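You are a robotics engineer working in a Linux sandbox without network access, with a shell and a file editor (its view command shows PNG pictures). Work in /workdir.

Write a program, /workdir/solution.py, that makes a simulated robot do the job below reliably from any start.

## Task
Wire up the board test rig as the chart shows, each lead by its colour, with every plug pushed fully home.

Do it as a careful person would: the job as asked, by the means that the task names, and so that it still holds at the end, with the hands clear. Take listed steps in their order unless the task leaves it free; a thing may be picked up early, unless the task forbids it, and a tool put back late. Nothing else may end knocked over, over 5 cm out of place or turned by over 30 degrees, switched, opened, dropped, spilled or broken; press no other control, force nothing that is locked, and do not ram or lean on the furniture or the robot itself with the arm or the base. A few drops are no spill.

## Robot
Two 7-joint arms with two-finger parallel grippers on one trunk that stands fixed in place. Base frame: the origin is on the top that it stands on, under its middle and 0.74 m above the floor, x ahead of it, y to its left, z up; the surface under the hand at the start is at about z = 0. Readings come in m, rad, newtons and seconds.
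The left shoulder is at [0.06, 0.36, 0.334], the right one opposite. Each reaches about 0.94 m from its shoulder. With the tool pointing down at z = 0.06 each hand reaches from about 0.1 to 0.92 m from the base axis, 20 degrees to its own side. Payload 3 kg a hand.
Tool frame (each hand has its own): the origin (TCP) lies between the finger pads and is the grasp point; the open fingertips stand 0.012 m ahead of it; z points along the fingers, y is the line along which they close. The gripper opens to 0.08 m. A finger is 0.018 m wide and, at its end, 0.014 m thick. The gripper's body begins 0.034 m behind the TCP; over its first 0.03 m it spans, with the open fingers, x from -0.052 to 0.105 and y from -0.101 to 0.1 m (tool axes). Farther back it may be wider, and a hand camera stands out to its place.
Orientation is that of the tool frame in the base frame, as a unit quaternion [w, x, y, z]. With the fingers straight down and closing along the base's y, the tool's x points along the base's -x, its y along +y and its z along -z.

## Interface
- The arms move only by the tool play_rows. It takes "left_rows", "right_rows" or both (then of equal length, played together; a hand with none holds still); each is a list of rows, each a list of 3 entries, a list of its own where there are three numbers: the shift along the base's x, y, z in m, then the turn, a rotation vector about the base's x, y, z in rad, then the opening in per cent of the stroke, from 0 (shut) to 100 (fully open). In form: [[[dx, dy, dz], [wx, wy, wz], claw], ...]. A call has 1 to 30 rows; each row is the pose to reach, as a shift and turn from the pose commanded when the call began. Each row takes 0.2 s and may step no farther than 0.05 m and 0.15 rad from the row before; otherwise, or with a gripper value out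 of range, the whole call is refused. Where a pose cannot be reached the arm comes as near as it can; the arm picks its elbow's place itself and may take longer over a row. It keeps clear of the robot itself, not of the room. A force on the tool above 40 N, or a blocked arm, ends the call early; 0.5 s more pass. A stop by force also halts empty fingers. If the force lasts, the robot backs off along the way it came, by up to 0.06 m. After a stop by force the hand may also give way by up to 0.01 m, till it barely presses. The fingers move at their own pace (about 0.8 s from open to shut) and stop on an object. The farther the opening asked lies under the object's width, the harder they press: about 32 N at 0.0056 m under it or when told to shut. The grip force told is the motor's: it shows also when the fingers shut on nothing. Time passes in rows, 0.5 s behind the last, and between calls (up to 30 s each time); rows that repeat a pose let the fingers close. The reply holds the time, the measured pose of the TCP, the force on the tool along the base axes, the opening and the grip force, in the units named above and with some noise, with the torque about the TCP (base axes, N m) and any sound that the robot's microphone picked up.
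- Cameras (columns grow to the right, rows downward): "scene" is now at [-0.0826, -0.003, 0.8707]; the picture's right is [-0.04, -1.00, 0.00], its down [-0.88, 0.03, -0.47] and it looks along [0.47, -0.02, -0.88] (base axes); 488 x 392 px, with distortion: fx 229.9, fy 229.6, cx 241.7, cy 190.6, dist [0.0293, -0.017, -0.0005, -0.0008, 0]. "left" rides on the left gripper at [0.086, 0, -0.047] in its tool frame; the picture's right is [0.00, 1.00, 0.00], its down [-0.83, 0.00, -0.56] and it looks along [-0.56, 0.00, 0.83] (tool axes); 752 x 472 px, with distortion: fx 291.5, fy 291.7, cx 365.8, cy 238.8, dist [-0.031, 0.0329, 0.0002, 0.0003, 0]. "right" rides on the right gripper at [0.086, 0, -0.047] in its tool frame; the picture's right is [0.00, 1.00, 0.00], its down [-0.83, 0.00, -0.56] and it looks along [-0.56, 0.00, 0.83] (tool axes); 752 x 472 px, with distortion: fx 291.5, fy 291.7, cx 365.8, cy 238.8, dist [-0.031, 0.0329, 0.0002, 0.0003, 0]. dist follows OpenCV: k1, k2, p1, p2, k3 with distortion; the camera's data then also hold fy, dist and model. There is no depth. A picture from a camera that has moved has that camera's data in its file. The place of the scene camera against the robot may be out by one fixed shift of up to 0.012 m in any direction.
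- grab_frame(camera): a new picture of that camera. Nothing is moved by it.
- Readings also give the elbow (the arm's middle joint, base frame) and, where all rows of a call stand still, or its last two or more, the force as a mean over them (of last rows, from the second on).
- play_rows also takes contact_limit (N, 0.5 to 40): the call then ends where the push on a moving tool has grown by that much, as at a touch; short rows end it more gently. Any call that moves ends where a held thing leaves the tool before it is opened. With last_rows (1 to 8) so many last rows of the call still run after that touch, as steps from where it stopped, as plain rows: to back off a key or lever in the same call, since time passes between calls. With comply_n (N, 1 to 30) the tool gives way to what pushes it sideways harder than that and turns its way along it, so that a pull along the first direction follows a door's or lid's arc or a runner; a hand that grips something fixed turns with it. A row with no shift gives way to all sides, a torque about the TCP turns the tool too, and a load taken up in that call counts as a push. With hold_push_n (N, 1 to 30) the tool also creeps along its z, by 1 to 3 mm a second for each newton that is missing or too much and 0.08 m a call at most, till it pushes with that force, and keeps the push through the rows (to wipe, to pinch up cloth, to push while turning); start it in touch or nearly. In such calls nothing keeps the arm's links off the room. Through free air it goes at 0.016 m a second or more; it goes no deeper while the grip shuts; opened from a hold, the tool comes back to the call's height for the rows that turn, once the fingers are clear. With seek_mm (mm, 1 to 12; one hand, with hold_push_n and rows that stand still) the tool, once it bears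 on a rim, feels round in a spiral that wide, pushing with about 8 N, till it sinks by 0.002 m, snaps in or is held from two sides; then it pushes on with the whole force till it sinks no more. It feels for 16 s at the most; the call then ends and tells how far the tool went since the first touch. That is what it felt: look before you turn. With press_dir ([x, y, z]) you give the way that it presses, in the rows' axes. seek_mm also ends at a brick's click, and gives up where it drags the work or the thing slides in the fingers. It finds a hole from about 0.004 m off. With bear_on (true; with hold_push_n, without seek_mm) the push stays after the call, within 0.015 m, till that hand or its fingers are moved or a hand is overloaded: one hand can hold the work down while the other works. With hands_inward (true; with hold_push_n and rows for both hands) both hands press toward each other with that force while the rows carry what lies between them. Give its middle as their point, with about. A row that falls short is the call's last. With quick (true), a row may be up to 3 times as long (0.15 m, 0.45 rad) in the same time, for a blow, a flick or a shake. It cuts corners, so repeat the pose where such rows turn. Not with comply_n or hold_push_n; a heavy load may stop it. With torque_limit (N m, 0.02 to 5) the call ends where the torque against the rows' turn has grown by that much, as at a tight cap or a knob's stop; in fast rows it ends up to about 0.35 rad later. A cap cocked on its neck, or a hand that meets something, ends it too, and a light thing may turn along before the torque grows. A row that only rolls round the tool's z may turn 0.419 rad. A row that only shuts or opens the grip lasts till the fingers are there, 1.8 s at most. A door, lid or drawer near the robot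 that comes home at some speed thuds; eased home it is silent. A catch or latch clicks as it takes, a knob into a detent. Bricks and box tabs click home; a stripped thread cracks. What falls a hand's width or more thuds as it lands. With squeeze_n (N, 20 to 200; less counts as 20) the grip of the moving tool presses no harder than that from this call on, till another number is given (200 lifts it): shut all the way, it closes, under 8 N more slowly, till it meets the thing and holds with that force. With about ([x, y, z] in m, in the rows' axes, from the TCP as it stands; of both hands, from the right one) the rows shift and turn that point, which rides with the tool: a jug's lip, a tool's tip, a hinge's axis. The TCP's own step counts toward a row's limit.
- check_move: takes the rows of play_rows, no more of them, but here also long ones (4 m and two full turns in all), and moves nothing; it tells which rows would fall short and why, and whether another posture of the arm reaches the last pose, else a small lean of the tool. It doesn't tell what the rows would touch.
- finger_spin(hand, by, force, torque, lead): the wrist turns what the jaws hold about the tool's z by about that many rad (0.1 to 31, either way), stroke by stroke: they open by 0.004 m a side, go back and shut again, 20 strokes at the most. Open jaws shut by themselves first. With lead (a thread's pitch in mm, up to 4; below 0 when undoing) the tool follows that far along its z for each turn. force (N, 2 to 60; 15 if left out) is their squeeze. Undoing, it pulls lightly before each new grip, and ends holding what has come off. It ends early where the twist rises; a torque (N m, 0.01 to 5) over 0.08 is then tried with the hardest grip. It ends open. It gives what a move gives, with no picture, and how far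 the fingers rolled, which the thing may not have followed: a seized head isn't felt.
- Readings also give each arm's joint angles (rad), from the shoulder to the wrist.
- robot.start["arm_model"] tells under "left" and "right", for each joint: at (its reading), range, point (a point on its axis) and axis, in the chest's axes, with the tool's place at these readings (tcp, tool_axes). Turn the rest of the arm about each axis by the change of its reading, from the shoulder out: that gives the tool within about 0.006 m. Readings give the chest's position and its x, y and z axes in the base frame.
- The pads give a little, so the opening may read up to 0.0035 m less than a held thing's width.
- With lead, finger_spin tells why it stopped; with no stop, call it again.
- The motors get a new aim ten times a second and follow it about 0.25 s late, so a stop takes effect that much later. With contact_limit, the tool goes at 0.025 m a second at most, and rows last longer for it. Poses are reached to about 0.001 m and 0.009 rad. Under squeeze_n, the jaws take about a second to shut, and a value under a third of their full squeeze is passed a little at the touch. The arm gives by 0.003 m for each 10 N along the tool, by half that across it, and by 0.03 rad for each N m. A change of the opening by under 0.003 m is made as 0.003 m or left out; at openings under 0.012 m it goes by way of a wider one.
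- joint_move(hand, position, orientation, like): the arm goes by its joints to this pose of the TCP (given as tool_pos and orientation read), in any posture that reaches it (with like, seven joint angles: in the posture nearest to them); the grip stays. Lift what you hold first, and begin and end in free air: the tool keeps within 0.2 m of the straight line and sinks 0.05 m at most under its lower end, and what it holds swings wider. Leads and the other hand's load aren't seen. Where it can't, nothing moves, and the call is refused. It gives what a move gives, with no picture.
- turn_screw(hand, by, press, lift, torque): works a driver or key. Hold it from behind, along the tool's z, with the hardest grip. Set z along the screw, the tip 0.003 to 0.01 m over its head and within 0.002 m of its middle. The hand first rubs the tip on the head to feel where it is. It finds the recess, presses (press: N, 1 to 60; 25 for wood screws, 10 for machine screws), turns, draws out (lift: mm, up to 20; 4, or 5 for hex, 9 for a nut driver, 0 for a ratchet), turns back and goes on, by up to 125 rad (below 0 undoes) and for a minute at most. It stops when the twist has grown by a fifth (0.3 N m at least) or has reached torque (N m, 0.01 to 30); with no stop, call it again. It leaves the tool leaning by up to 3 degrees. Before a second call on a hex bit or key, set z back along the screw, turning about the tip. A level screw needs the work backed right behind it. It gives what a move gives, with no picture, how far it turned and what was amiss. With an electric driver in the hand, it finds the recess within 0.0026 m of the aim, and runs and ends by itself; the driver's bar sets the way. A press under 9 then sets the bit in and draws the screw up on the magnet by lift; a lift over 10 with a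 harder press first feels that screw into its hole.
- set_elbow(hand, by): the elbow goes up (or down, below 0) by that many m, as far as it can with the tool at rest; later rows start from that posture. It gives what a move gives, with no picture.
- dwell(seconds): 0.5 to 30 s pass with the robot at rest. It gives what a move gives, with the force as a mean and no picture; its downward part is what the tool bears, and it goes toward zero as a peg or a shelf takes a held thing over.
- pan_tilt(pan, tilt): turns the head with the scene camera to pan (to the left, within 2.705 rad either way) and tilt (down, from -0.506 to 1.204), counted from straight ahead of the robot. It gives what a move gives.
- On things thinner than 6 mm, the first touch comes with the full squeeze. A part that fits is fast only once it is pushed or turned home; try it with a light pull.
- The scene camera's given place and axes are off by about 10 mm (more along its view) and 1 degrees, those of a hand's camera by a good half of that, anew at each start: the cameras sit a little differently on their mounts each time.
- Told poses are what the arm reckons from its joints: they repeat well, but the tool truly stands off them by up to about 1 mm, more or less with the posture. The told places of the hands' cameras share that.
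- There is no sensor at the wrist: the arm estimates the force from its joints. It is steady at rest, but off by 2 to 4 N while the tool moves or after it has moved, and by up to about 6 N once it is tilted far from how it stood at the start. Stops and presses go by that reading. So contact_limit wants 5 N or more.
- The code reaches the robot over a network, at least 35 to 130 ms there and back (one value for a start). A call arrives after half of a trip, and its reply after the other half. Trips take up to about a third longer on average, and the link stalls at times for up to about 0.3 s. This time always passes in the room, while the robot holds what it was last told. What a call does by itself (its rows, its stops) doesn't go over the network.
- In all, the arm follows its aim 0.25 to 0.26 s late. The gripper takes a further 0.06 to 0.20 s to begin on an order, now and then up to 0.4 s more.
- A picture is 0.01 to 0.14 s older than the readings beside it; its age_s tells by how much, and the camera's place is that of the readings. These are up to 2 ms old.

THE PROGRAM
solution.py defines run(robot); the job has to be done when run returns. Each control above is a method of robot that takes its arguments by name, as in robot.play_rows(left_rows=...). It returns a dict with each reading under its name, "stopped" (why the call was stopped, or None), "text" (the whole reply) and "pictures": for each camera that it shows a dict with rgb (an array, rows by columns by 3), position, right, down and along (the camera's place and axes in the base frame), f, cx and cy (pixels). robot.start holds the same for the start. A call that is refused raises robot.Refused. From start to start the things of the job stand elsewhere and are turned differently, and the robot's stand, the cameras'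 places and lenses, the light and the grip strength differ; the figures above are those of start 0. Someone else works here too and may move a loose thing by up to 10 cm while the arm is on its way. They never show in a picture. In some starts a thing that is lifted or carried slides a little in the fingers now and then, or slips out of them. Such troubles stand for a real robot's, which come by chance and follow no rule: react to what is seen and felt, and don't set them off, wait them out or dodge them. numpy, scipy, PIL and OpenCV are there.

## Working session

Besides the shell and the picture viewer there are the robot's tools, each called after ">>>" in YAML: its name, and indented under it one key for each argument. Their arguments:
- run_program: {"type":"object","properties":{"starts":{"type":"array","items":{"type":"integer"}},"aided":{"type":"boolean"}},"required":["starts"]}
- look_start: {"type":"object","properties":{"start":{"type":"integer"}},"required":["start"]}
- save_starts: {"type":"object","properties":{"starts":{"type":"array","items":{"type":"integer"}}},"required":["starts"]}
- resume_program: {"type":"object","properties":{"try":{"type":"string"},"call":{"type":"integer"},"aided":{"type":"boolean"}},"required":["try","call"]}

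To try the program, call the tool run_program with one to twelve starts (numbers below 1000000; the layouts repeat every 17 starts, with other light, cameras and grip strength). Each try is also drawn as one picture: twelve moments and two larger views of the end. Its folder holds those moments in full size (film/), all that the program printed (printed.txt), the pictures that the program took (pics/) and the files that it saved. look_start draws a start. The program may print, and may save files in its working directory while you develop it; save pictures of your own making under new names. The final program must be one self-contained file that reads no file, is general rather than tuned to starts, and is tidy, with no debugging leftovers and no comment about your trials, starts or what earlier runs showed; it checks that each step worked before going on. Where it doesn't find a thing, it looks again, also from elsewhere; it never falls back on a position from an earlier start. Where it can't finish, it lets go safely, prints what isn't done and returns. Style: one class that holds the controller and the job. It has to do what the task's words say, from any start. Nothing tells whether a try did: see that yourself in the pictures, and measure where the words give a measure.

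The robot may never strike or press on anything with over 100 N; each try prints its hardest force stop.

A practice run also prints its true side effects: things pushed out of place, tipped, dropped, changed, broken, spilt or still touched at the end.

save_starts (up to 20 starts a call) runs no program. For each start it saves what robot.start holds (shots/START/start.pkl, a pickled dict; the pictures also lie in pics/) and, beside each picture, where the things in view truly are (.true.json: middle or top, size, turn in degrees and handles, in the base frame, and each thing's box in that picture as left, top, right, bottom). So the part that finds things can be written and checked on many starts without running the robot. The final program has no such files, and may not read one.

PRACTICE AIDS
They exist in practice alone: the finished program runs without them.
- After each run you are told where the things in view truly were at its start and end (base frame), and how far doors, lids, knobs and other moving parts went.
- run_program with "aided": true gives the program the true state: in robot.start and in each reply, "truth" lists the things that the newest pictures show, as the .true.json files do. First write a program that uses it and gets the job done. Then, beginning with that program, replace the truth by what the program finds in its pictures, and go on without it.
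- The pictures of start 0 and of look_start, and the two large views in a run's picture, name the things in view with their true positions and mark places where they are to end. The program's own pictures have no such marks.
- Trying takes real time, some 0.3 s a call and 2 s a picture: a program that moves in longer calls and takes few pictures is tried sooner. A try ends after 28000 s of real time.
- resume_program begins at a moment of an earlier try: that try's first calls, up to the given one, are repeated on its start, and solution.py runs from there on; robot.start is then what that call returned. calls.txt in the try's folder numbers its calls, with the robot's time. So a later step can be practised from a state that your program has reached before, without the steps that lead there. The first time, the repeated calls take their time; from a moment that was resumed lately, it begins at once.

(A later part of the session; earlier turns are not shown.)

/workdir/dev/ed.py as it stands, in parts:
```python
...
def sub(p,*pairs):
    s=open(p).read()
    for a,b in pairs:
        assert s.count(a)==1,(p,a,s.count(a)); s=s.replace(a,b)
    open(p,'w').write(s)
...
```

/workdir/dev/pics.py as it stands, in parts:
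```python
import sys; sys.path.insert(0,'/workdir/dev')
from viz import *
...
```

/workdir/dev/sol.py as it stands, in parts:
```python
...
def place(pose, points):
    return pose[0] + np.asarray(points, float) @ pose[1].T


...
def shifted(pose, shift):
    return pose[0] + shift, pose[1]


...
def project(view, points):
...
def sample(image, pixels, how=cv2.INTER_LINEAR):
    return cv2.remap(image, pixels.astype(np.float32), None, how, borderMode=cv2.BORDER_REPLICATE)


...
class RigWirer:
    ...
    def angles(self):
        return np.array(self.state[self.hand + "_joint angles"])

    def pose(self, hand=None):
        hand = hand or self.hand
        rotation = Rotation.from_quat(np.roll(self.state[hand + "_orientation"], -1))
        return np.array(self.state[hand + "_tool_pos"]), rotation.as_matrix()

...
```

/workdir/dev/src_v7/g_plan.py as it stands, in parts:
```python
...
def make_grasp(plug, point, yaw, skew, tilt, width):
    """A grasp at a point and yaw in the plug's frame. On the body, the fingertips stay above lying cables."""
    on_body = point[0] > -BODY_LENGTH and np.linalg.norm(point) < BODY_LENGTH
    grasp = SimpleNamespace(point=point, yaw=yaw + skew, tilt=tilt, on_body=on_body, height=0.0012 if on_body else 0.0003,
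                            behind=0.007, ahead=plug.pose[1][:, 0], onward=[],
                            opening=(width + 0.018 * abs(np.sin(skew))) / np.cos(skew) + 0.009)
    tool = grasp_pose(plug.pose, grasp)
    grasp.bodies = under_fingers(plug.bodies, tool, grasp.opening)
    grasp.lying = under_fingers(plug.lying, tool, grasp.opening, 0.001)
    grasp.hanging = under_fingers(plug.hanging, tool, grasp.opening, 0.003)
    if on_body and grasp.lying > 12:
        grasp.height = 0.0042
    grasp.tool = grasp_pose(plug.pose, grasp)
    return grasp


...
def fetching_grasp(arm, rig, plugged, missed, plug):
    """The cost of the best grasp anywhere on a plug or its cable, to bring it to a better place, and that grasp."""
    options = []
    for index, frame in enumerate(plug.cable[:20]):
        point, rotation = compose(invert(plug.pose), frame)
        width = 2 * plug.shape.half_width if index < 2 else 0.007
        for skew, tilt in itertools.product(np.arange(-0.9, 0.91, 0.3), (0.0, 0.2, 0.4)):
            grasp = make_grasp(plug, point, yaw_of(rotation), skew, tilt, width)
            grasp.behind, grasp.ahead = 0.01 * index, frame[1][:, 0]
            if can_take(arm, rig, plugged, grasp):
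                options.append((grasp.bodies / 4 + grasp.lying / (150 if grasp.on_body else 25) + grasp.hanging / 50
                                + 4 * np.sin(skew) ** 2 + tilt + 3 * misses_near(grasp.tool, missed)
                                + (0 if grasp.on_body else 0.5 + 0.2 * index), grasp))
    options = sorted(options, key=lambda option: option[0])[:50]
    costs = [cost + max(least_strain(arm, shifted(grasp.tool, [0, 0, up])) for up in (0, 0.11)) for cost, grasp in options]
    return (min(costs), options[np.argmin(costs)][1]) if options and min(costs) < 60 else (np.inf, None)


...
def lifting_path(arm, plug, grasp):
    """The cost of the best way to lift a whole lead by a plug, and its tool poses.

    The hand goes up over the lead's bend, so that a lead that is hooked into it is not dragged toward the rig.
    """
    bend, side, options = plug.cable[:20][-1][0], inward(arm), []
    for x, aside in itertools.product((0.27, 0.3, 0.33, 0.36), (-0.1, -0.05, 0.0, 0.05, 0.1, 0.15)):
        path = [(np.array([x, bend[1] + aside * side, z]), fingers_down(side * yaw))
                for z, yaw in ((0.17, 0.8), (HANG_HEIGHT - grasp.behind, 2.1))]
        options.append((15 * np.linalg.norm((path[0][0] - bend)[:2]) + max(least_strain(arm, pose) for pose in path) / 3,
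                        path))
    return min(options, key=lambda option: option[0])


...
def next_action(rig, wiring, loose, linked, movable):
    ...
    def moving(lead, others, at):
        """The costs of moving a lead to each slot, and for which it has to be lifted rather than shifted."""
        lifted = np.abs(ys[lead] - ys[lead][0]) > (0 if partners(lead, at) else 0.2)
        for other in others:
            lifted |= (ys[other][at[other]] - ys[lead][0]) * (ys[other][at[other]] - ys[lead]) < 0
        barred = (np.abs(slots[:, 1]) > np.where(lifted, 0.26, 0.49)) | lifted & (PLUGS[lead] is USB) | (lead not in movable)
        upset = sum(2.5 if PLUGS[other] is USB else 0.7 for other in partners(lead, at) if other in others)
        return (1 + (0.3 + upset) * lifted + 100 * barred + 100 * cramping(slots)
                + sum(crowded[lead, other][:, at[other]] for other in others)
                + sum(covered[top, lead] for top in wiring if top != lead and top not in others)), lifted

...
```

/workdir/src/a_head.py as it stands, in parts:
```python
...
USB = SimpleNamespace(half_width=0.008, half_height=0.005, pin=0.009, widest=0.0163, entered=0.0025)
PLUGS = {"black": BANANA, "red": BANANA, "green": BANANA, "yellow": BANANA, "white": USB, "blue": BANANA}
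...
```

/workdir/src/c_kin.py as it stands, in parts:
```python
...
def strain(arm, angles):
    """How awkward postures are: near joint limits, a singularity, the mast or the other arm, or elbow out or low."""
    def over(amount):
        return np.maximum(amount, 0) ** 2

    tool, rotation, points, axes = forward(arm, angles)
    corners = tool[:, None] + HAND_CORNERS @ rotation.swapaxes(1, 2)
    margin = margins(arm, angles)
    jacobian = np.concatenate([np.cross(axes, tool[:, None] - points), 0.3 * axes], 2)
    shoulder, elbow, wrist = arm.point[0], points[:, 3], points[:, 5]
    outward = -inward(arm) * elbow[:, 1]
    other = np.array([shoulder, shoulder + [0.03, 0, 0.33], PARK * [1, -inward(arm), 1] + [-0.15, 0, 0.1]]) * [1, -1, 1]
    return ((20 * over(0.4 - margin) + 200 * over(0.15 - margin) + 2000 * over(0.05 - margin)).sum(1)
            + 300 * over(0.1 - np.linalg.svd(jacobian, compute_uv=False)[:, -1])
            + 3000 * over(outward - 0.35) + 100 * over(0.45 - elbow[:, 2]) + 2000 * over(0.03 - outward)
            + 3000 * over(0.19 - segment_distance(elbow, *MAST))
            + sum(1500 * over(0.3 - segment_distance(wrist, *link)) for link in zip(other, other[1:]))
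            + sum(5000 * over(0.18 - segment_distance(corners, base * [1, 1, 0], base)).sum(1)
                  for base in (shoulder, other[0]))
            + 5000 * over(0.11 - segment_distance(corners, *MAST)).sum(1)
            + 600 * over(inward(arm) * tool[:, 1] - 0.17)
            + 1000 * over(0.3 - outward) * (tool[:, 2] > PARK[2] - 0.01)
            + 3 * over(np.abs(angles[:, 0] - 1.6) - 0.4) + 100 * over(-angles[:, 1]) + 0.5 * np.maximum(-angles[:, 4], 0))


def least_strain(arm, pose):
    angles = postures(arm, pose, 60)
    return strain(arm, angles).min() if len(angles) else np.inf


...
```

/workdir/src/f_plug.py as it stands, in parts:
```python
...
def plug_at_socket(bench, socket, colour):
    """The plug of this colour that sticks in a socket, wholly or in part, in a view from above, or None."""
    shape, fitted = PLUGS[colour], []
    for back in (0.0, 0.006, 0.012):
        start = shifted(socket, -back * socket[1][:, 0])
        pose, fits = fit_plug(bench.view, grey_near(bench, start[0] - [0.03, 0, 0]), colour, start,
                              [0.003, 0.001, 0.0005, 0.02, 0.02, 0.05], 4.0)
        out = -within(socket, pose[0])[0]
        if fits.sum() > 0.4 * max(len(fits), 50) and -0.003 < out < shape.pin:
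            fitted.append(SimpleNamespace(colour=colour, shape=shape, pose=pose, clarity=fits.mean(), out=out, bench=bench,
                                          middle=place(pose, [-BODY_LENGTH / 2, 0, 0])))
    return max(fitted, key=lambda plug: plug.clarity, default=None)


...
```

```bash
cd /workdir; awk 'length>120 {print FILENAME": "FNR": "length}' src/*.py; cat src/d_cam.py src/e_sock.py
```

```text
src/c_kin.py: 109: 122
src/e_sock.py: 98: 122
src/e_sock.py: 123: 123
src/f_plug.py: 169: 123
src/g_plan.py: 41: 122
src/g_plan.py: 116: 123
src/g_plan.py: 186: 121
src/g_plan.py: 282: 125

# ---------------------------------------------------------------- cameras

def told_pose(picture):
    axes = np.array([picture["right"], picture["down"], picture["along"]], float).T
    return np.array(picture["position"], float), Rotation.from_matrix(axes).as_matrix()


def make_view(picture, nominal=(np.zeros(3), np.eye(3)), error=np.zeros(6)):
    """A picture with the poses of its camera and of the tool that carries it at nominal, off by error."""
    told = told_pose(picture)
    lens = np.array([[picture["f"], 0, picture["cx"]], [0, picture["fy"], picture["cy"]], [0, 0, 1]])
    return SimpleNamespace(rgb=picture["rgb"], lens=lens, dist=np.array(picture["dist"], float),
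                           pose=compose(told, (error[:3], turn(error[3:]))), tool=compose(told, invert(nominal)))


def project(view, points):
    local = within(view.pose, points)
    x, y = np.moveaxis(np.clip(local[..., :2] / np.maximum(local[..., 2:], 1e-4), -3, 3), -1, 0)
    k1, k2, p1, p2, k3 = view.dist
    r2 = np.minimum(x * x + y * y, 3.0)
    gain = 1 + r2 * (k1 + r2 * (k2 + r2 * k3))
    u = x * gain + 2 * p1 * x * y + p2 * (r2 + 2 * x * x)
    v = y * gain + 2 * p2 * x * y + p1 * (r2 + 2 * y * y)
    return np.stack([u, v], -1) * np.diag(view.lens)[:2] + view.lens[:2, 2]


def in_picture(view, pixels, margin=2):
    return ((pixels > margin) & (pixels < np.array(view.rgb.shape[1::-1]) - 1 - margin)).all(-1)


def sample(image, pixels, how=cv2.INTER_LINEAR):
    return cv2.remap(image, pixels.astype(np.float32), None, how, borderMode=cv2.BORDER_REPLICATE)


def plane_grid(corner, across, down, width, height):
    return corner + np.arange(width)[None, :, None] * across + np.arange(height)[:, None, None] * down


def colour_score(rgb, grey, colour):
    """How far each pixel differs toward a lead's colour from grey, the bench's colour in that light."""
    r, g, b = np.moveaxis(np.log((rgb + 4.0) / (grey + 4.0)), -1, 0)
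    if colour == "black":
        return -np.maximum(np.maximum(r, g), b)
    if colour == "white":
        return np.minimum(np.minimum(r, g), b)
    if colour == "yellow":
        return np.minimum(r, g) - b
    own, first, second = {"red": (r, g, b), "green": (g, r, b), "blue": (b, r, g)}[colour]
    return own - np.maximum(first, second)


def colour_share(rgb, grey, colour, shades=False):
    """From 0 to 1, how much each pixel has a lead's colour.

    With shades, black and white get a longer scale, on which a plug's edge shows against its shadow.
    """
    scale = SHADE_SCALES[colour] if shades and colour in SHADE_SCALES else COLOUR_SCALES[colour]
    return np.interp(colour_score(rgb, grey, colour), scale, (0, 1)).astype(np.float32)

# ---------------------------------------------------------------- seeing the rig

def spot_rig(view):
    """The rig's rough pose from the tops of the yellow and the blue meter in a view from above, or None."""
    grid = plane_grid(np.array([0.72, 0.6, 0.1]), np.array([0, -0.004, 0]), np.array([-0.004, 0, 0]), 300, 95)
    rgb = sample(view.rgb, project(view, grid)) + 4.0
    rgb /= np.median(rgb.reshape(-1, 3), axis=0)
    r, g, b = np.moveaxis(rgb / rgb.sum(2, keepdims=True), -1, 0)
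    middles = []
    for mask in (np.minimum(r, g) - b > 0.18, b - r > 0.2):
        mask = cv2.morphologyEx(mask.astype(np.uint8), cv2.MORPH_OPEN, np.ones((7, 7), np.uint8))
        count, labels, stats, _ = cv2.connectedComponentsWithStats(mask)
        if count < 2:
            return None
        middles.append(grid[labels == 1 + stats[1:, cv2.CC_STAT_AREA].argmax()].mean(0))
    if not 0.22 < middles[0][1] - middles[1][1] < 0.40:
        return None
    return np.mean(middles, 0) - [0.058, 0.02, 0.1], np.eye(3)


def socket_likeness(image, pixel_size, blur, usb=False):
    """For each place in a square-on image, the share of its contrast that a socket's ring and hole explain."""
    size = 2 * round(0.0115 / pixel_size) + 1
    x, y = np.meshgrid(*[(np.arange(4 * size) - (4 * size - 1) / 2) * pixel_size / 4] * 2)
    radius = np.hypot(x, y)
    hole = np.maximum(np.abs(x) - 0.0073, np.abs(y) - 0.0036) if usb else radius - 0.003

    def shrunk(layer):
        layer = cv2.GaussianBlur(layer.astype(np.float32), (0, 0), 4 * blur / pixel_size,
                                 borderType=cv2.BORDER_REPLICATE)
        return cv2.resize(layer, (size, size), interpolation=cv2.INTER_AREA)

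    window = (shrunk(radius) < 0.0115).astype(np.float32)
    layers = (np.ones_like(x), x, y, radius < 0.009, np.abs(hole) < 0.0003, hole < 0)
    basis = np.linalg.qr(np.stack([(shrunk(layer) * window).ravel() for layer in layers], 1))[0]
    basis = np.ascontiguousarray(basis.T.reshape(-1, size, size), np.float32)
    explained, contrast = 0, 6 * window.sum()
    for channel in cv2.split(image.astype(np.float32) - 80):
        parts = [cv2.matchTemplate(channel, pattern, cv2.TM_CCORR) ** 2 for pattern in basis]
        contrast = contrast + cv2.matchTemplate(channel ** 2, window, cv2.TM_CCORR) - sum(parts[:3])
        explained = explained + sum(parts[3:])
    return explained / contrast


def find_socket(view, rig, name, reach):
    """Where a free socket shows on the rig's front, within reach of where it should be, or None."""
    point, pixel_size = socket_point(rig, name), 0.0004
    if not in_picture(view, project(view, point), 25):
        return None
    steps = int(reach / pixel_size)
    half = steps + round(0.0115 / pixel_size)
    across, down = -pixel_size * rig[1][:, 1], -pixel_size * rig[1][:, 2]
    grid = plane_grid(point - half * (across + down), across, down, 2 * half + 1, 2 * half + 1)
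    blur = 0.75 * np.linalg.norm(point - view.pose[0]) / view.lens[0, 0]
    likeness = socket_likeness(sample(view.rgb, project(view, grid), cv2.INTER_CUBIC), pixel_size, blur, "USB" in name)
    row, column = np.unravel_index(likeness.argmax(), likeness.shape)
    if likeness[row, column] < (0.55 if "USB" in name else 0.8) or max(abs(row - steps), abs(column - steps)) == steps:
        return None

    def peak(before, at, after):
        return 0.5 * (before - after) / (before - 2 * at + after - 1e-12)

    return (point + (column - steps + peak(*likeness[row, column - 1:column + 2])) * across
            + (row - steps + peak(*likeness[row - 1:row + 2, column])) * down)


def socket_rays(view, origin):
    """The directions from the camera to all that looks like a socket on a rig's front at about this origin."""
    grid = plane_grid(origin + [0, 0.44, 0.088], np.array([0, -0.001, 0]), np.array([0, 0, -0.001]), 800, 96)
    likeness = socket_likeness(sample(view.rgb, project(view, grid), cv2.INTER_CUBIC), 0.001, 0.001)
    rows, columns = np.nonzero((likeness == cv2.dilate(likeness, np.ones((15, 15)))) & (likeness > 0.6))
    border = (len(grid) - len(likeness)) // 2
    return grid[rows + border, columns + border] - view.pose[0]


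def match_sockets(view, guess):
    """The rig's pose near a guess, from the row of sockets in one picture, or None."""
    slides = np.arange(-0.09, 0.09, 0.001)
    places = slides[:, None, None] + np.array(list(SOCKETS.values()))
    most, best = 4.5, None
    for plane in np.arange(-0.08, 0.081, 0.016):
        rays = socket_rays(view, guess[0] + [plane, 0, 0])
        for yaw, depth in itertools.product(np.arange(-0.12, 0.121, 0.01), np.arange(-0.008, 0.009, 0.002)):
            rig = guess[0] + [plane + depth, 0, 0], heading(yaw)
            camera, local = within(rig, view.pose[0]), rays @ rig[1]
            hits = camera - local * camera[0] / local[:, :1]
            misses = np.abs(hits[:, 1, None] - places).min(2)
            counts = np.exp(-(misses / 0.003) ** 2) @ (np.abs(hits[:, 2] - SOCKET_HEIGHT) < 0.02)
            if counts.max() > most:
                most, best = counts.max(), (place(rig, [0, slides[counts.argmax()], 0]), rig[1])
    return best


def between_fingers(view):
    """The pixel midway between the shut fingers, from the edges between their dark pads and the metal."""
    grid = plane_grid(PAD_FRONT - [0, 0.02, 0.004], np.array([0, 1e-4, 0]), np.array([0, 0, 5e-4]), 401, 17)
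    slope = np.gradient(np.log(sample(view.rgb, project(view, place(view.tool, grid)), cv2.INTER_CUBIC).mean((0, 2)) + 4))
    slope = cv2.GaussianBlur(slope[None], (0, 0), 2)[0]
    middles, halves = np.meshgrid(np.arange(150, 251), np.arange(68, 100))
    best = (np.maximum(slope[middles + halves], 0) * np.maximum(-slope[middles - halves], 0)).argmax()
    return project(view, place(view.tool, grid[8, middles.flat[best]]))


def adjust(pictures, nominal, rig):
    """The rig's pose and the camera's error on its mount, from several pictures of the sockets, or None."""
    def unpack(values):
        return (np.r_[values[:2], 0], heading(values[2])), [make_view(p, nominal, values[3:]) for p in pictures]

    values = np.r_[rig[0][:2], yaw_of(rig[1]), np.zeros(6)]
    for reach in (0.02, 0.012, 0.006, 0.004):
        rig, views = unpack(values)
        found = [(k, name, find_socket(view, rig, name, reach)) for k, view in enumerate(views) for name in SOCKETS]
        found = [(k, name, project(views[k], point)) for k, name, point in found if point is not None]
        if len(found) < 4:
            return None
        middle = between_fingers(views[0])

        def residuals(trial):
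            trial_rig, trial_views = unpack(trial)
            errors = [project(trial_views[k], socket_point(trial_rig, name)) - pixel for k, name, pixel in found]
            fingers = project(trial_views[0], place(trial_views[0].tool, PAD_FRONT))[0] - middle[0]
            return np.r_[np.ravel(errors), trial[3:] / np.repeat([0.02, 0.2], 3), [fingers] * (30 if reach < 0.005 else 0)]

        result = least_squares(residuals, values, loss="soft_l1", x_scale=0.01)
        values = result.x
    if len(found) < 20 or np.median(np.abs(result.fun)) > 0.6:
        return None
    return unpack(values)[0], values[3:]


def socket_offset(view, rig, name, plugged):
    """How far a socket shows from where it should be, judged by itself and its neighbours, or None."""
    offsets, weights = [], []
    for other in SOCKETS:
        distance = abs(SOCKETS[other] - SOCKETS[name])
        point = find_socket(view, rig, other, 0.004) if distance < 0.08 and other not in plugged else None
        if point is not None:
            offsets.append(point - socket_point(rig, other))
            weights.append(1 / (0.02 + distance) ** 2)
    return np.average(offsets, 0, weights) if offsets else None
```

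```bash
cd /workdir; python3 - <<'E'
import sys; sys.path.insert(0,'/workdir/dev')
from ed import *
sub('c_kin.py',
('''            + 3 * over(np.abs(angles[:, 0] - 1.6) - 0.4) + 100 * over(-angles[:, 1]) + 0.5 * np.maximum(-angles[:, 4], 0))''',
'''            + 3 * over(np.abs(angles[:, 0] - 1.6) - 0.4) + 100 * over(-angles[:, 1])
            + 0.5 * np.maximum(-angles[:, 4], 0))'''))
sub('e_sock.py',
('''    slope = np.gradient(np.log(sample(view.rgb, project(view, place(view.tool, grid)), cv2.INTER_CUBIC).mean((0, 2)) + 4))
    slope = cv2.GaussianBlur(slope[None], (0, 0), 2)[0]
''','''    shades = sample(view.rgb, project(view, place(view.tool, grid)), cv2.INTER_CUBIC).mean((0, 2))
    slope = cv2.GaussianBlur(np.gradient(np.log(shades + 4))[None], (0, 0), 2)[0]
'''),
('''            return np.r_[np.ravel(errors), trial[3:] / np.repeat([0.02, 0.2], 3), [fingers] * (30 if reach < 0.005 else 0)]
''','''            return np.r_[np.ravel(errors), trial[3:] / np.repeat([0.02, 0.2], 3),
                         [fingers] * (30 if reach < 0.005 else 0)]
'''))
sub('f_plug.py',
('''clarity=fits.mean(), out=out, bench=bench,
                                          middle=place''','''clarity=fits.mean(), out=out,
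                                          bench=bench, middle=place'''))
sub('g_plan.py',
('''    grasp = SimpleNamespace(point=point, yaw=yaw + skew, tilt=tilt, on_body=on_body, height=0.0012 if on_body else 0.0003,
                            behind=0.007, ahead=plug.pose[1][:, 0], onward=[],
''','''    grasp = SimpleNamespace(point=point, yaw=yaw + skew, tilt=tilt, on_body=on_body, behind=0.007,
                            height=0.0012 if on_body else 0.0003, ahead=plug.pose[1][:, 0], onward=[],
'''),
('''    costs = [cost + max(least_strain(arm, shifted(grasp.tool, [0, 0, up])) for up in (0, 0.11)) for cost, grasp in options]
''','''    costs = [cost + max(least_strain(arm, shifted(grasp.tool, [0, 0, up])) for up in (0, 0.11))
             for cost, grasp in options]
'''),
('''        options.append((15 * np.linalg.norm((path[0][0] - bend)[:2]) + max(least_strain(arm, pose) for pose in path) / 3,
                        path))
''','''        off_bend = np.linalg.norm((path[0][0] - bend)[:2])
        options.append((15 * off_bend + max(least_strain(arm, pose) for pose in path) / 3, path))
'''),
('''        barred = (np.abs(slots[:, 1]) > np.where(lifted, 0.26, 0.49)) | lifted & (PLUGS[lead] is USB) | (lead not in movable)
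''','''        barred = ((np.abs(slots[:, 1]) > np.where(lifted, 0.26, 0.49)) | lifted & (PLUGS[lead] is USB)
                  | (lead not in movable))
'''))
E
awk 'length>120 {print FILENAME": "FNR": "length}' src/*.py; sh dev/mk.sh; cp -r src dev/src_v8
```

```text
(no output)
```

>>> run_program:
  starts: [68,69,70,72,73,74,75,76,80,82,83,84]
  aided: true

```text
start 68: the program ran to its end; ended at 1164 s after 603 calls; force stops 0; side effects: none; picture: runs/030_start68/film.png
truly, at the start (base frame, m): black rig lead middle [0.313, 0.361, 0.003]; black test plug middle [0.429, 0.333, 0.006], turned -114.0 degrees; black test plug middle [0.412, 0.295, 0.006], turned -114.0 degrees; red rig lead middle [0.297, 0.137, 0.003]; red test plug middle [0.409, 0.179, 0.006], turned -59.0 degrees; green rig lead middle [0.249, -0.031, 0.003]; green test plug middle [0.336, 0.053, 0.006], turned -58.0 degrees; green test plug middle [0.356, 0.018, 0.006], turned -55.0 degrees; yellow rig lead middle [0.249, -0.067, 0.003]; yellow test plug middle [0.37, -0.033, 0.006], turned -76.0 degrees; white rig lead middle [0.317, -0.169, 0.002]; white test plug middle [0.423, -0.118, 0.005], turned -75.0 degrees; white test plug middle [0.434, -0.158, 0.005], turned -75.0 degrees; blue rig lead middle [0.246, -0.308, 0.003]; blue test plug middle [0.333, -0.226, 0.006], turned -57.0 degrees; blue test plug middle [0.356, -0.261, 0.006], turned -57.0 degrees
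truly, at the end (base frame, m): black rig lead middle [0.386, 0.128, 0.029]; black test plug middle [0.458, 0.239, 0.04], turned -89.0 degrees; red rig lead middle [0.344, 0.246, 0.02]; red test plug middle [0.457, 0.311, 0.04], turned -90.0 degrees; red test plug middle [0.458, 0.183, 0.04], turned -90.0 degrees; green rig lead middle [0.357, -0.12, 0.021]; yellow rig lead middle [0.345, 0.087, 0.016]; yellow test plug middle [0.458, 0.111, 0.04], turned -90.0 degrees; white rig lead middle [0.348, -0.174, 0.02]; white test plug middle [0.455, -0.091, 0.04], turned -87.0 degrees; white test plug middle [0.455, -0.257, 0.04], turned -90.0 degrees; blue rig lead middle [0.358, -0.079, 0.027]; blue test plug middle [0.458, -0.149, 0.04], turned -90.0 degrees
plugged 12 t 1164.5 calls 603

start 69: the program ran to its end; ended at 1349 s after 643 calls; force stops 0; side effects: none; picture: runs/030_start69/film.png
truly, at the start (base frame, m): black rig lead middle [0.225, 0.242, 0.003]; black test plug middle [0.332, 0.295, 0.006], turned -74.0 degrees; black test plug middle [0.344, 0.255, 0.006], turned -74.0 degrees; red rig lead middle [0.21, 0.069, 0.003]; red test plug middle [0.326, 0.1, 0.006], turned -85.0 degrees; red test plug middle [0.33, 0.058, 0.006], turned -85.0 degrees; green rig lead middle [0.316, 0.014, 0.003]; yellow rig lead middle [0.317, -0.115, 0.005]; yellow test plug middle [0.41, -0.041, 0.006], turned -65.0 degrees; white rig lead middle [0.319, -0.128, 0.003]; white test plug middle [0.439, -0.127, 0.005], turned -105.0 degrees; white test plug middle [0.425, -0.169, 0.005], turned -91.0 degrees; blue rig lead middle [0.234, -0.248, 0.003]; blue test plug middle [0.353, -0.259, 0.006], turned -105.0 degrees
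truly, at the end (base frame, m): black rig lead middle [0.385, 0.128, 0.027]; black test plug middle [0.457, 0.239, 0.04], turned -89.0 degrees; red rig lead middle [0.354, 0.245, 0.021]; red test plug middle [0.458, 0.183, 0.04], turned -90.0 degrees; red test plug middle [0.458, 0.311, 0.04], turned -90.0 degrees; green rig lead middle [0.365, -0.114, 0.024]; yellow rig lead middle [0.349, 0.082, 0.018]; yellow test plug middle [0.458, 0.111, 0.04], turned -90.0 degrees; white rig lead middle [0.363, -0.174, 0.023]; white test plug middle [0.455, -0.091, 0.04], turned 91.0 degrees; white test plug middle [0.455, -0.257, 0.04], turned 90.0 degrees; blue rig lead middle [0.352, -0.089, 0.028]
plugged 12 t 1349.4 calls 643

start 70: the program ran to its end; ended at 978 s after 526 calls; force stops 0; side effects: none; picture: runs/030_start70/film.png
truly, at the start (base frame, m): black rig lead middle [0.189, 0.102, 0.003]; black test plug middle [0.308, 0.117, 0.006], turned -93.0 degrees; red rig lead middle [0.291, 0.093, 0.004]; green rig lead middle [0.31, -0.023, 0.003]; yellow rig lead middle [0.282, -0.11, 0.003]; white rig lead middle [0.285, -0.209, 0.002]; white test plug middle [0.402, -0.218, 0.005], turned -105.0 degrees; white test plug middle [0.392, -0.259, 0.005], turned -105.0 degrees; blue rig lead middle [0.294, -0.385, 0.003]
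truly, at the end (base frame, m): black rig lead middle [0.362, 0.081, 0.027]; black test plug middle [0.457, 0.189, 0.039], turned -13.0 degrees; red rig lead middle [0.359, 0.196, 0.02]; red test plug middle [0.457, 0.133, 0.04], turned -90.0 degrees; red test plug middle [0.458, 0.261, 0.04], turned -90.0 degrees; green rig lead middle [0.365, -0.185, 0.024]; yellow rig lead middle [0.358, -0.007, 0.023]; yellow test plug middle [0.458, 0.061, 0.04], turned -90.0 degrees; white rig lead middle [0.351, -0.221, 0.019]; white test plug middle [0.455, -0.141, 0.04], turned -87.0 degrees; blue rig lead middle [0.359, -0.126, 0.028]
plugged 12 t 978.2 calls 526

start 72: the program ran to its end; ended at 1324 s after 690 calls; force stops 0; side effects: none; picture: runs/030_start72/film.png
truly, at the start (base frame, m): black rig lead middle [0.249, 0.271, 0.003]; black test plug middle [0.357, 0.323, 0.006], turned -74.0 degrees; black test plug middle [0.368, 0.283, 0.006], turned -74.0 degrees; red rig lead middle [0.161, 0.125, 0.003]; red test plug middle [0.277, 0.158, 0.006], turned -84.0 degrees; red test plug middle [0.281, 0.116, 0.006], turned -84.0 degrees; green rig lead middle [0.245, 0.064, 0.003]; green test plug middle [0.357, 0.105, 0.006], turned -80.0 degrees; green test plug middle [0.364, 0.063, 0.006], turned -80.0 degrees; yellow rig lead middle [0.255, -0.012, 0.002]; yellow test plug middle [0.37, -0.006, 0.006], turned -87.0 degrees; yellow test plug middle [0.372, -0.048, 0.006], turned -87.0 degrees; white rig lead middle [0.18, -0.08, 0.002]; white test plug middle [0.293, -0.049, 0.005], turned -85.0 degrees; white test plug middle [0.297, -0.091, 0.005], turned -85.0 degrees; blue rig lead middle [0.286, -0.261, 0.003]
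truly, at the end (base frame, m): black rig lead middle [0.307, 0.183, 0.029]; black test plug middle [0.407, 0.068, 0.04], turned -90.0 degrees; black test plug middle [0.408, 0.289, 0.04], turned -5.0 degrees; red rig lead middle [0.305, 0.296, 0.019]; red test plug middle [0.407, 0.233, 0.04], turned -90.0 degrees; red test plug middle [0.408, 0.361, 0.04], turned -90.0 degrees; green rig lead middle [0.307, -0.067, 0.019]; green test plug middle [0.407, -0.135, 0.04], turned -90.0 degrees; green test plug middle [0.407, -0.004, 0.04], turned -90.0 degrees; yellow rig lead middle [0.294, 0.147, 0.02]; yellow test plug middle [0.407, 0.161, 0.04], turned -90.0 degrees; yellow test plug middle [0.406, 0.104, 0.04], turned -90.0 degrees; white rig lead middle [0.299, -0.115, 0.019]; white test plug middle [0.405, -0.04, 0.04], turned -90.0 degrees; white test plug middle [0.405, -0.207, 0.04], turned -91.0 degrees; blue rig lead middle [0.308, -0.042, 0.027]
plugged 12 t 1324.0 calls 690

start 73: the program ran to its end; ended at 1212 s after 617 calls; force stops 0; side effects: none; picture: runs/030_start73/film.png
truly, at the start (base frame, m): black rig lead middle [0.28, 0.311, 0.003]; black test plug middle [0.395, 0.278, 0.006], turned -116.0 degrees; black test plug middle [0.377, 0.24, 0.006], turned -116.0 degrees; red rig lead middle [0.218, 0.153, 0.003]; red test plug middle [0.335, 0.183, 0.006], turned -86.0 degrees; red test plug middle [0.338, 0.141, 0.006], turned -86.0 degrees; green rig lead middle [0.305, 0.099, 0.002]; green test plug middle [0.414, 0.155, 0.006], turned -82.0 degrees; green test plug middle [0.42, 0.113, 0.006], turned -82.0 degrees; yellow rig lead middle [0.317, -0.01, 0.003]; yellow test plug middle [0.412, 0.064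, 0.006], turned -62.0 degrees; yellow test plug middle [0.431, 0.027, 0.006], turned -62.0 degrees; white rig lead middle [0.309, -0.129, 0.002]; white test plug middle [0.427, -0.134, 0.005], turned -102.0 degrees; white test plug middle [0.418, -0.175, 0.005], turned -102.0 degrees; blue rig lead middle [0.264, -0.314, 0.003]
truly, at the end (base frame, m): black rig lead middle [0.383, 0.128, 0.029]; black test plug middle [0.457, 0.239, 0.04], turned -89.0 degrees; red rig lead middle [0.354, 0.246, 0.021]; red test plug middle [0.457, 0.183, 0.04], turned -90.0 degrees; red test plug middle [0.458, 0.311, 0.04], turned -90.0 degrees; green rig lead middle [0.359, -0.115, 0.022]; green test plug middle [0.458, -0.185, 0.04], turned -88.0 degrees; yellow rig lead middle [0.342, 0.085, 0.02]; yellow test plug middle [0.457, 0.111, 0.04], turned -90.0 degrees; white rig lead middle [0.349, -0.166, 0.028]; white test plug middle [0.455, -0.09, 0.04], turned -90.0 degrees; white test plug middle [0.455, -0.256, 0.04], turned -94.0 degrees; blue rig lead middle [0.362, -0.09, 0.031]; blue test plug middle [0.458, -0.149, 0.04], turned -90.0 degrees
plugged 12 t 1212.1 calls 617

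start 74: the program ran to its end; ended at 1608 s after 763 calls; force stops 0; side effects: none; picture: runs/030_start74/film.png
truly, at the start (base frame, m): black rig lead middle [0.25, 0.238, 0.003]; black test plug middle [0.346, 0.309, 0.006], turned -62.0 degrees; red rig lead middle [0.24, 0.177, 0.004]; red test plug middle [0.36, 0.179, 0.006], turned -98.0 degrees; red test plug middle [0.354, 0.138, 0.006], turned -99.0 degrees; green rig lead middle [0.26, 0.057, 0.003]; green test plug middle [0.372, 0.097, 0.006], turned -80.0 degrees; green test plug middle [0.379, 0.055, 0.006], turned -80.0 degrees; yellow rig lead middle [0.281, -0.091, 0.004]; yellow test plug middle [0.393, -0.044, 0.006], turned -81.0 degrees; yellow test plug middle [0.401, -0.085, 0.006], turned -77.0 degrees; white rig lead middle [0.27, -0.099, 0.004]; white test plug middle [0.379, -0.144, 0.005], turned -126.0 degrees; white test plug middle [0.355, -0.179, 0.005], turned -119.0 degrees; blue rig lead middle [0.312, -0.27, 0.003]; blue test plug middle [0.429, -0.246, 0.006], turned -89.0 degrees
truly, at the end (base frame, m): black rig lead middle [0.388, 0.126, 0.03]; black test plug middle [0.458, 0.239, 0.04], turned -90.0 degrees; red rig lead middle [0.355, 0.245, 0.02]; red test plug middle [0.458, 0.183, 0.04], turned -90.0 degrees; red test plug middle [0.457, 0.311, 0.04], turned -90.0 degrees; green rig lead middle [0.363, -0.125, 0.024]; green test plug middle [0.458, -0.185, 0.04], turned -90.0 degrees; yellow rig lead middle [0.347, 0.079, 0.022]; yellow test plug middle [0.458, 0.111, 0.04], turned 56.0 degrees; yellow test plug middle [0.458, 0.054, 0.04], turned 90.0 degrees; white rig lead middle [0.363, -0.174, 0.019]; white test plug middle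 [0.455, -0.257, 0.04], turned -91.0 degrees; white test plug middle [0.454, -0.092, 0.04], turned -85.0 degrees; blue rig lead middle [0.357, -0.081, 0.027]; blue test plug middle [0.458, -0.149, 0.04], turned -90.0 degrees
plugged 12 t 1607.7 calls 763

start 75: the program ran to its end; ended at 1842 s after 1027 calls; force stops 1, the hardest at 41 N; side effects: none; picture: runs/030_start75/film.png
truly, at the start (base frame, m): black rig lead middle [0.26, 0.248, 0.003]; black test plug middle [0.362, 0.311, 0.006], turned -68.0 degrees; black test plug middle [0.377, 0.272, 0.006], turned -68.0 degrees; red rig lead middle [0.325, 0.109, 0.003]; red test plug middle [0.429, 0.163, 0.006], turned -74.0 degrees; red test plug middle [0.445, 0.129, 0.006], turned -76.0 degrees; green rig lead middle [0.236, 0.075, 0.003]; green test plug middle [0.353, 0.052, 0.006], turned -112.0 degrees; green test plug middle [0.34, 0.013, 0.006], turned -110.0 degrees; yellow rig lead middle [0.281, -0.106, 0.003]; yellow test plug middle [0.38, -0.037, 0.006], turned -63.0 degrees; white rig lead middle [0.25, -0.171, 0.003]; white test plug middle [0.355, -0.141, 0.005], turned -85.0 degrees; white test plug middle [0.374, -0.175, 0.005], turned -85.0 degrees; blue rig lead middle [0.294, -0.288, 0.003]
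truly, at the end (base frame, m): black rig lead middle [0.385, 0.133, 0.025]; black test plug middle [0.457, 0.239, 0.04], turned -89.0 degrees; red rig lead middle [0.383, 0.197, 0.018]; red test plug middle [0.457, 0.183, 0.04], turned -90.0 degrees; red test plug middle [0.458, 0.311, 0.04], turned -89.0 degrees; green rig lead middle [0.364, -0.097, 0.029]; yellow rig lead middle [0.391, -0.043, 0.026]; white rig lead middle [0.348, -0.174, 0.02]; white test plug middle [0.455, -0.257, 0.04], turned -90.0 degrees; blue rig lead middle [0.355, -0.081, 0.037]
plugged 11 t 1842.2 calls 1027

start 76: the program ran to its end; ended at 1056 s after 550 calls; force stops 0; side effects: none; picture: runs/030_start76/film.png
truly, at the start (base frame, m): black rig lead middle [0.278, 0.129, 0.003]; black test plug middle [0.387, 0.179, 0.006], turned -75.0 degrees; black test plug middle [0.398, 0.138, 0.006], turned -75.0 degrees; red rig lead middle [0.224, -0.027, 0.003]; red test plug middle [0.312, 0.055, 0.006], turned -57.0 degrees; red test plug middle [0.335, 0.019, 0.006], turned -57.0 degrees; green rig lead middle [0.303, -0.063, 0.003]; green test plug middle [0.418, -0.028, 0.006], turned -83.0 degrees; green test plug middle [0.423, -0.07, 0.006], turned -83.0 degrees; yellow rig lead middle [0.237, -0.124, 0.003]; yellow test plug middle [0.352, -0.09, 0.006], turned -84.0 degrees; yellow test plug middle [0.357, -0.132, 0.006], turned -84.0 degrees; white rig lead middle [0.274, -0.265, 0.002]; white test plug middle [0.391, -0.273, 0.005], turned -104.0 degrees; white test plug middle [0.381, -0.314, 0.005], turned -104.0 degrees; blue rig lead middle [0.35, -0.423, 0.003]
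truly, at the end (base frame, m): black rig lead middle [0.384, 0.028, 0.029]; black test plug middle [0.458, 0.139, 0.04], turned -89.0 degrees; black test plug middle [0.457, -0.082, 0.04], turned 177.0 degrees; red rig lead middle [0.354, 0.146, 0.021]; red test plug middle [0.458, 0.083, 0.04], turned -90.0 degrees; red test plug middle [0.458, 0.211, 0.04], turned -90.0 degrees; green rig lead middle [0.36, -0.214, 0.026]; green test plug middle [0.458, -0.154, 0.04], turned -90.0 degrees; green test plug middle [0.458, -0.285, 0.04], turned 69.0 degrees; yellow rig lead middle [0.346, -0.019, 0.021]; yellow test plug middle [0.457, -0.046, 0.04], turned -90.0 degrees; yellow test plug middle [0.457, 0.011, 0.04], turned -90.0 degrees; white rig lead middle [0.349, -0.266, 0.018]; white test plug middle [0.455, -0.19, 0.04], turned -90.0 degrees; white test plug middle [0.455, -0.356, 0.04], turned -94.0 degrees; blue rig lead middle [0.357, -0.184, 0.038]
plugged 12 t 1056.0 calls 550

start 80: the program ran to its end; ended at 1300 s after 647 calls; force stops 0; side effects: none; picture: runs/030_start80/film.png
truly, at the start (base frame, m): black rig lead middle [0.3, 0.433, 0.003]; black test plug middle [0.409, 0.382, 0.006], turned -125.0 degrees; black test plug middle [0.384, 0.347, 0.006], turned -125.0 degrees; red rig lead middle [0.317, 0.249, 0.003]; red test plug middle [0.433, 0.282, 0.006], turned -84.0 degrees; red test plug middle [0.437, 0.241, 0.006], turned -84.0 degrees; green rig lead middle [0.282, 0.104, 0.004]; green test plug middle [0.391, 0.156, 0.006], turned -76.0 degrees; green test plug middle [0.401, 0.115, 0.006], turned -76.0 degrees; yellow rig lead middle [0.308, 0.087, 0.004]; yellow test plug middle [0.421,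 0.045, 0.006], turned -120.0 degrees; yellow test plug middle [0.399, 0.009, 0.006], turned -118.0 degrees; white rig lead middle [0.274, -0.064, 0.003]; white test plug middle [0.389, -0.031, 0.005], turned -90.0 degrees; white test plug middle [0.388, -0.081, 0.005], turned -81.0 degrees; blue rig lead middle [0.301, -0.081, 0.004]
truly, at the end (base frame, m): black rig lead middle [0.385, 0.228, 0.027]; black test plug middle [0.458, 0.339, 0.04], turned -89.0 degrees; red rig lead middle [0.354, 0.346, 0.021]; red test plug middle [0.457, 0.283, 0.04], turned -90.0 degrees; red test plug middle [0.458, 0.411, 0.04], turned -90.0 degrees; green rig lead middle [0.357, -0.028, 0.02]; yellow rig lead middle [0.346, 0.18, 0.022]; yellow test plug middle [0.458, 0.211, 0.04], turned -90.0 degrees; white rig lead middle [0.348, -0.072, 0.018]; white test plug middle [0.455, 0.01, 0.04], turned -89.0 degrees; white test plug middle [0.454, -0.156, 0.04], turned -92.0 degrees; blue rig lead middle [0.345, 0.019, 0.019]
plugged 12 t 1300.4 calls 647

start 82: the program ran to its end; ended at 1432 s after 737 calls; force stops 0; side effects: none; picture: runs/030_start82/film.png
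truly, at the start (base frame, m): black rig lead middle [0.176, 0.088, 0.003]; black test plug middle [0.262, 0.172, 0.006], turned -57.0 degrees; black test plug middle [0.286, 0.137, 0.006], turned -56.0 degrees; red rig lead middle [0.265, 0.017, 0.004]; red test plug middle [0.37, 0.074, 0.006], turned -75.0 degrees; red test plug middle [0.385, 0.035, 0.006], turned -70.0 degrees; green rig lead middle [0.199, 0.016, 0.005]; green test plug middle [0.311, -0.027, 0.006], turned -121.0 degrees; green test plug middle [0.289, -0.062, 0.006], turned -126.0 degrees; yellow rig lead middle [0.248, -0.074, 0.003]; yellow test plug middle [0.362, -0.112, 0.006], turned -118.0 degrees; yellow test plug middle [0.343, -0.149, 0.006], turned -119.0 degrees; white rig lead middle [0.216, -0.19, 0.002]; white test plug middle [0.333, -0.203, 0.005], turned -106.0 degrees; white test plug middle [0.321, -0.243, 0.005], turned -106.0 degrees; blue rig lead middle [0.248, -0.311, 0.003]
truly, at the end (base frame, m): black rig lead middle [0.329, 0.028, 0.035]; black test plug middle [0.408, -0.082, 0.04], turned 90.0 degrees; black test plug middle [0.407, 0.139, 0.04], turned -90.0 degrees; red rig lead middle [0.296, 0.146, 0.016]; red test plug middle [0.407, 0.211, 0.04], turned -90.0 degrees; red test plug middle [0.408, 0.083, 0.04], turned -90.0 degrees; green rig lead middle [0.32, -0.194, 0.023]; green test plug middle [0.408, -0.154, 0.04], turned 83.0 degrees; green test plug middle [0.408, -0.285, 0.04], turned 88.0 degrees; yellow rig lead middle [0.33, -0.077, 0.025]; yellow test plug middle [0.408, -0.046, 0.04], turned -90.0 degrees; yellow test plug middle [0.408, 0.011, 0.04], turned -89.0 degrees; white rig lead middle [0.299, -0.274, 0.018]; white test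 plug middle [0.405, -0.19, 0.04], turned -89.0 degrees; white test plug middle [0.405, -0.357, 0.04], turned -91.0 degrees; blue rig lead middle [0.309, -0.176, 0.027]
plugged 12 t 1431.8 calls 737

start 83: the program ran to its end; ended at 1465 s after 734 calls; force stops 1, the hardest at 40 N; side effects: none; picture: runs/030_start83/film.png
truly, at the start (base frame, m): black rig lead middle [0.288, 0.26, 0.003]; black test plug middle [0.408, 0.268, 0.006], turned -96.0 degrees; black test plug middle [0.403, 0.226, 0.006], turned -96.0 degrees; red rig lead middle [0.188, 0.113, 0.003]; green rig lead middle [0.316, 0.106, 0.003]; green test plug middle [0.424, 0.158, 0.006], turned -74.0 degrees; green test plug middle [0.435, 0.118, 0.006], turned -75.0 degrees; yellow rig lead middle [0.255, -0.071, 0.003]; yellow test plug middle [0.364, -0.021, 0.006], turned -76.0 degrees; yellow test plug middle [0.375, -0.061, 0.006], turned -76.0 degrees; white rig lead middle [0.327, -0.109, 0.003]; white test plug middle [0.441, -0.142, 0.005], turned -116.0 degrees; white test plug middle [0.421, -0.179, 0.005], turned -116.0 degrees; blue rig lead middle [0.266, -0.331, 0.003]; blue test plug middle [0.374, -0.279, 0.006], turned -74.0 degrees; blue test plug middle [0.386, -0.319, 0.006], turned -74.0 degrees
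truly, at the end (base frame, m): black rig lead middle [0.384, 0.128, 0.03]; black test plug middle [0.457, 0.239, 0.04], turned -89.0 degrees; red rig lead middle [0.345, 0.243, 0.017]; red test plug middle [0.457, 0.311, 0.04], turned -90.0 degrees; red test plug middle [0.458, 0.183, 0.04], turned -90.0 degrees; green rig lead middle [0.367, -0.108, 0.024]; yellow rig lead middle [0.345, 0.086, 0.016]; yellow test plug middle [0.457, 0.111, 0.04], turned -90.0 degrees; white rig lead middle [0.351, -0.162, 0.017]; white test plug middle [0.455, -0.09, 0.04], turned -90.0 degrees; blue rig lead middle [0.357, -0.079, 0.029]
plugged 12 t 1464.8 calls 734

start 84: the program ran to its end; ended at 1202 s after 646 calls; force stops 0; side effects: none; picture: runs/030_start84/film.png
truly, at the start (base frame, m): black rig lead middle [0.24, 0.087, 0.003]; black test plug middle [0.322, 0.173, 0.006], turned -54.0 degrees; black test plug middle [0.347, 0.14, 0.006], turned -54.0 degrees; red rig lead middle [0.268, 0.0, 0.003]; red test plug middle [0.361, 0.076, 0.006], turned -61.0 degrees; red test plug middle [0.382, 0.04, 0.006], turned -61.0 degrees; green rig lead middle [0.257, -0.081, 0.003]; green test plug middle [0.354, -0.011, 0.006], turned -64.0 degrees; green test plug middle [0.372, -0.049, 0.006], turned -64.0 degrees; yellow rig lead middle [0.321, -0.162, 0.003]; yellow test plug middle [0.431, -0.114, 0.006], turned -76.0 degrees; yellow test plug middle [0.441, -0.155, 0.006], turned -76.0 degrees; white rig lead middle [0.263, -0.238, 0.002]; white test plug middle [0.38, -0.247, 0.005], turned -104.0 degrees; white test plug middle [0.369, -0.287, 0.005], turned -104.0 degrees; blue rig lead middle [0.321, -0.332, 0.003]
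truly, at the end (base frame, m): black rig lead middle [0.384, 0.028, 0.028]; black test plug middle [0.458, 0.139, 0.04], turned -89.0 degrees; red rig lead middle [0.353, 0.144, 0.021]; red test plug middle [0.457, 0.083, 0.04], turned -90.0 degrees; red test plug middle [0.456, 0.211, 0.04], turned -90.0 degrees; green rig lead middle [0.356, -0.219, 0.022]; green test plug middle [0.458, -0.285, 0.04], turned -90.0 degrees; yellow rig lead middle [0.35, -0.032, 0.018]; yellow test plug middle [0.458, 0.011, 0.04], turned -90.0 degrees; white rig lead middle [0.348, -0.274, 0.019]; white test plug middle [0.454, -0.19, 0.04], turned -89.0 degrees; white test plug middle [0.455, -0.357, 0.04], turned -91.0 degrees; blue rig lead middle [0.356, -0.179, 0.028]; blue test plug middle [0.457, -0.118, 0.04], turned -35.0 degrees; blue test plug middle [0.458, -0.249, 0.04], turned -90.0 degrees
plugged 12 t 1202.0 calls 646
```

```bash
cd /workdir; python3 dev/ev.py 030_start75 | cut -c1-150; cat runs/030_start75/printed.txt
```

```text
== 030_start75
# (blue, -0.320, False)
#56 FETCH r blue 411,-308 y1 c2.0 >-363 @-14 s-0.0  
#72 FETCH r blue 411,-266 y6 c1.9 >-313 @-14 s0.0  
# (white, None, False)
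#97 l white 356,-141 y5 c1.9 >USB s0.0  
   #120 seek
#133 r white 374,-176 y6 c1.9 >USB s-0.1  
# (black, 0.410, False)
#169 FETCH l black 359,310 y22 c1.9 >417 @-14 s-0.0  
#185 FETCH l black 379,278 y-24 c1.8 >367 @-43 s0.1 l1  
# (red, 0.240, True)
#213 FETCH l red 426,163 y16 c1.9 >183 @-24 s0.0  L389,233
# (yellow, 0.090, True)
#266 FETCH l yellow 390,-59 y26 c1.9 >19 @-24 s-0.0 l5  L389,69
# (green, None, False)
#319 l green 386,124 y-4 c2.0 >COM s0.1  
#348 l green 358,-5 y14 c1.6 >GND s0.0 l46  
   #389 !! push_home ('the plug does not snap home')
   #392 !! lay_down ('the lead is caught or has left the fingers')
   PRINT The plug is put down on the spot: the lead is caught or has left
   #395 > reseat (green, jig GND)
   #429 STOP stopped in row 4 (left hand): the force on the tool passed its limit at 41 N (the readings are 
   #432 !! push_home ('the plug does not snap home')
#443 l green 388,-56 y7 c1.9 >GND s0.0 l16  
# (red, None, False)
#483 r red 379,184 y-38 c2.0 >A s0.0  
#517 l red 382,257 y69 c1.9 >+ s-0.6  
# (yellow, None, False)
#553 l yellow 380,61 y79 c1.9 >BAT+ s-0.6  
   PRINT The yellow lead has to wait: a plug lies where no hand can take 
# (black, None, False)
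#587 l black 378,422 y18 c2.0 >- s0.0  
#616 l black 393,361 y59 c1.9 >BAT- s-0.4  
# (blue, None, False)
#659 r blue 385,-364 y-17 c1.9 >V s0.0  
#687 r blue 402,-303 y-46 c1.9 >RAIL s0.4  
   #787 !! locate LookupError('no loose plug was found')
   PRINT The yellow lead has to wait: no loose plug was found
   #857 !! locate LookupError('no loose plug was found')
   PRINT The yellow lead has to wait: no loose plug was found
   #927 !! locate LookupError('no loose plug was found')
   PRINT The yellow lead has to wait: no loose plug was found
   #997 !! locate LookupError('no loose plug was found')
   PRINT The yellow lead has to wait: no loose plug was found
plugged 11 t 1842.2 calls 1027
```

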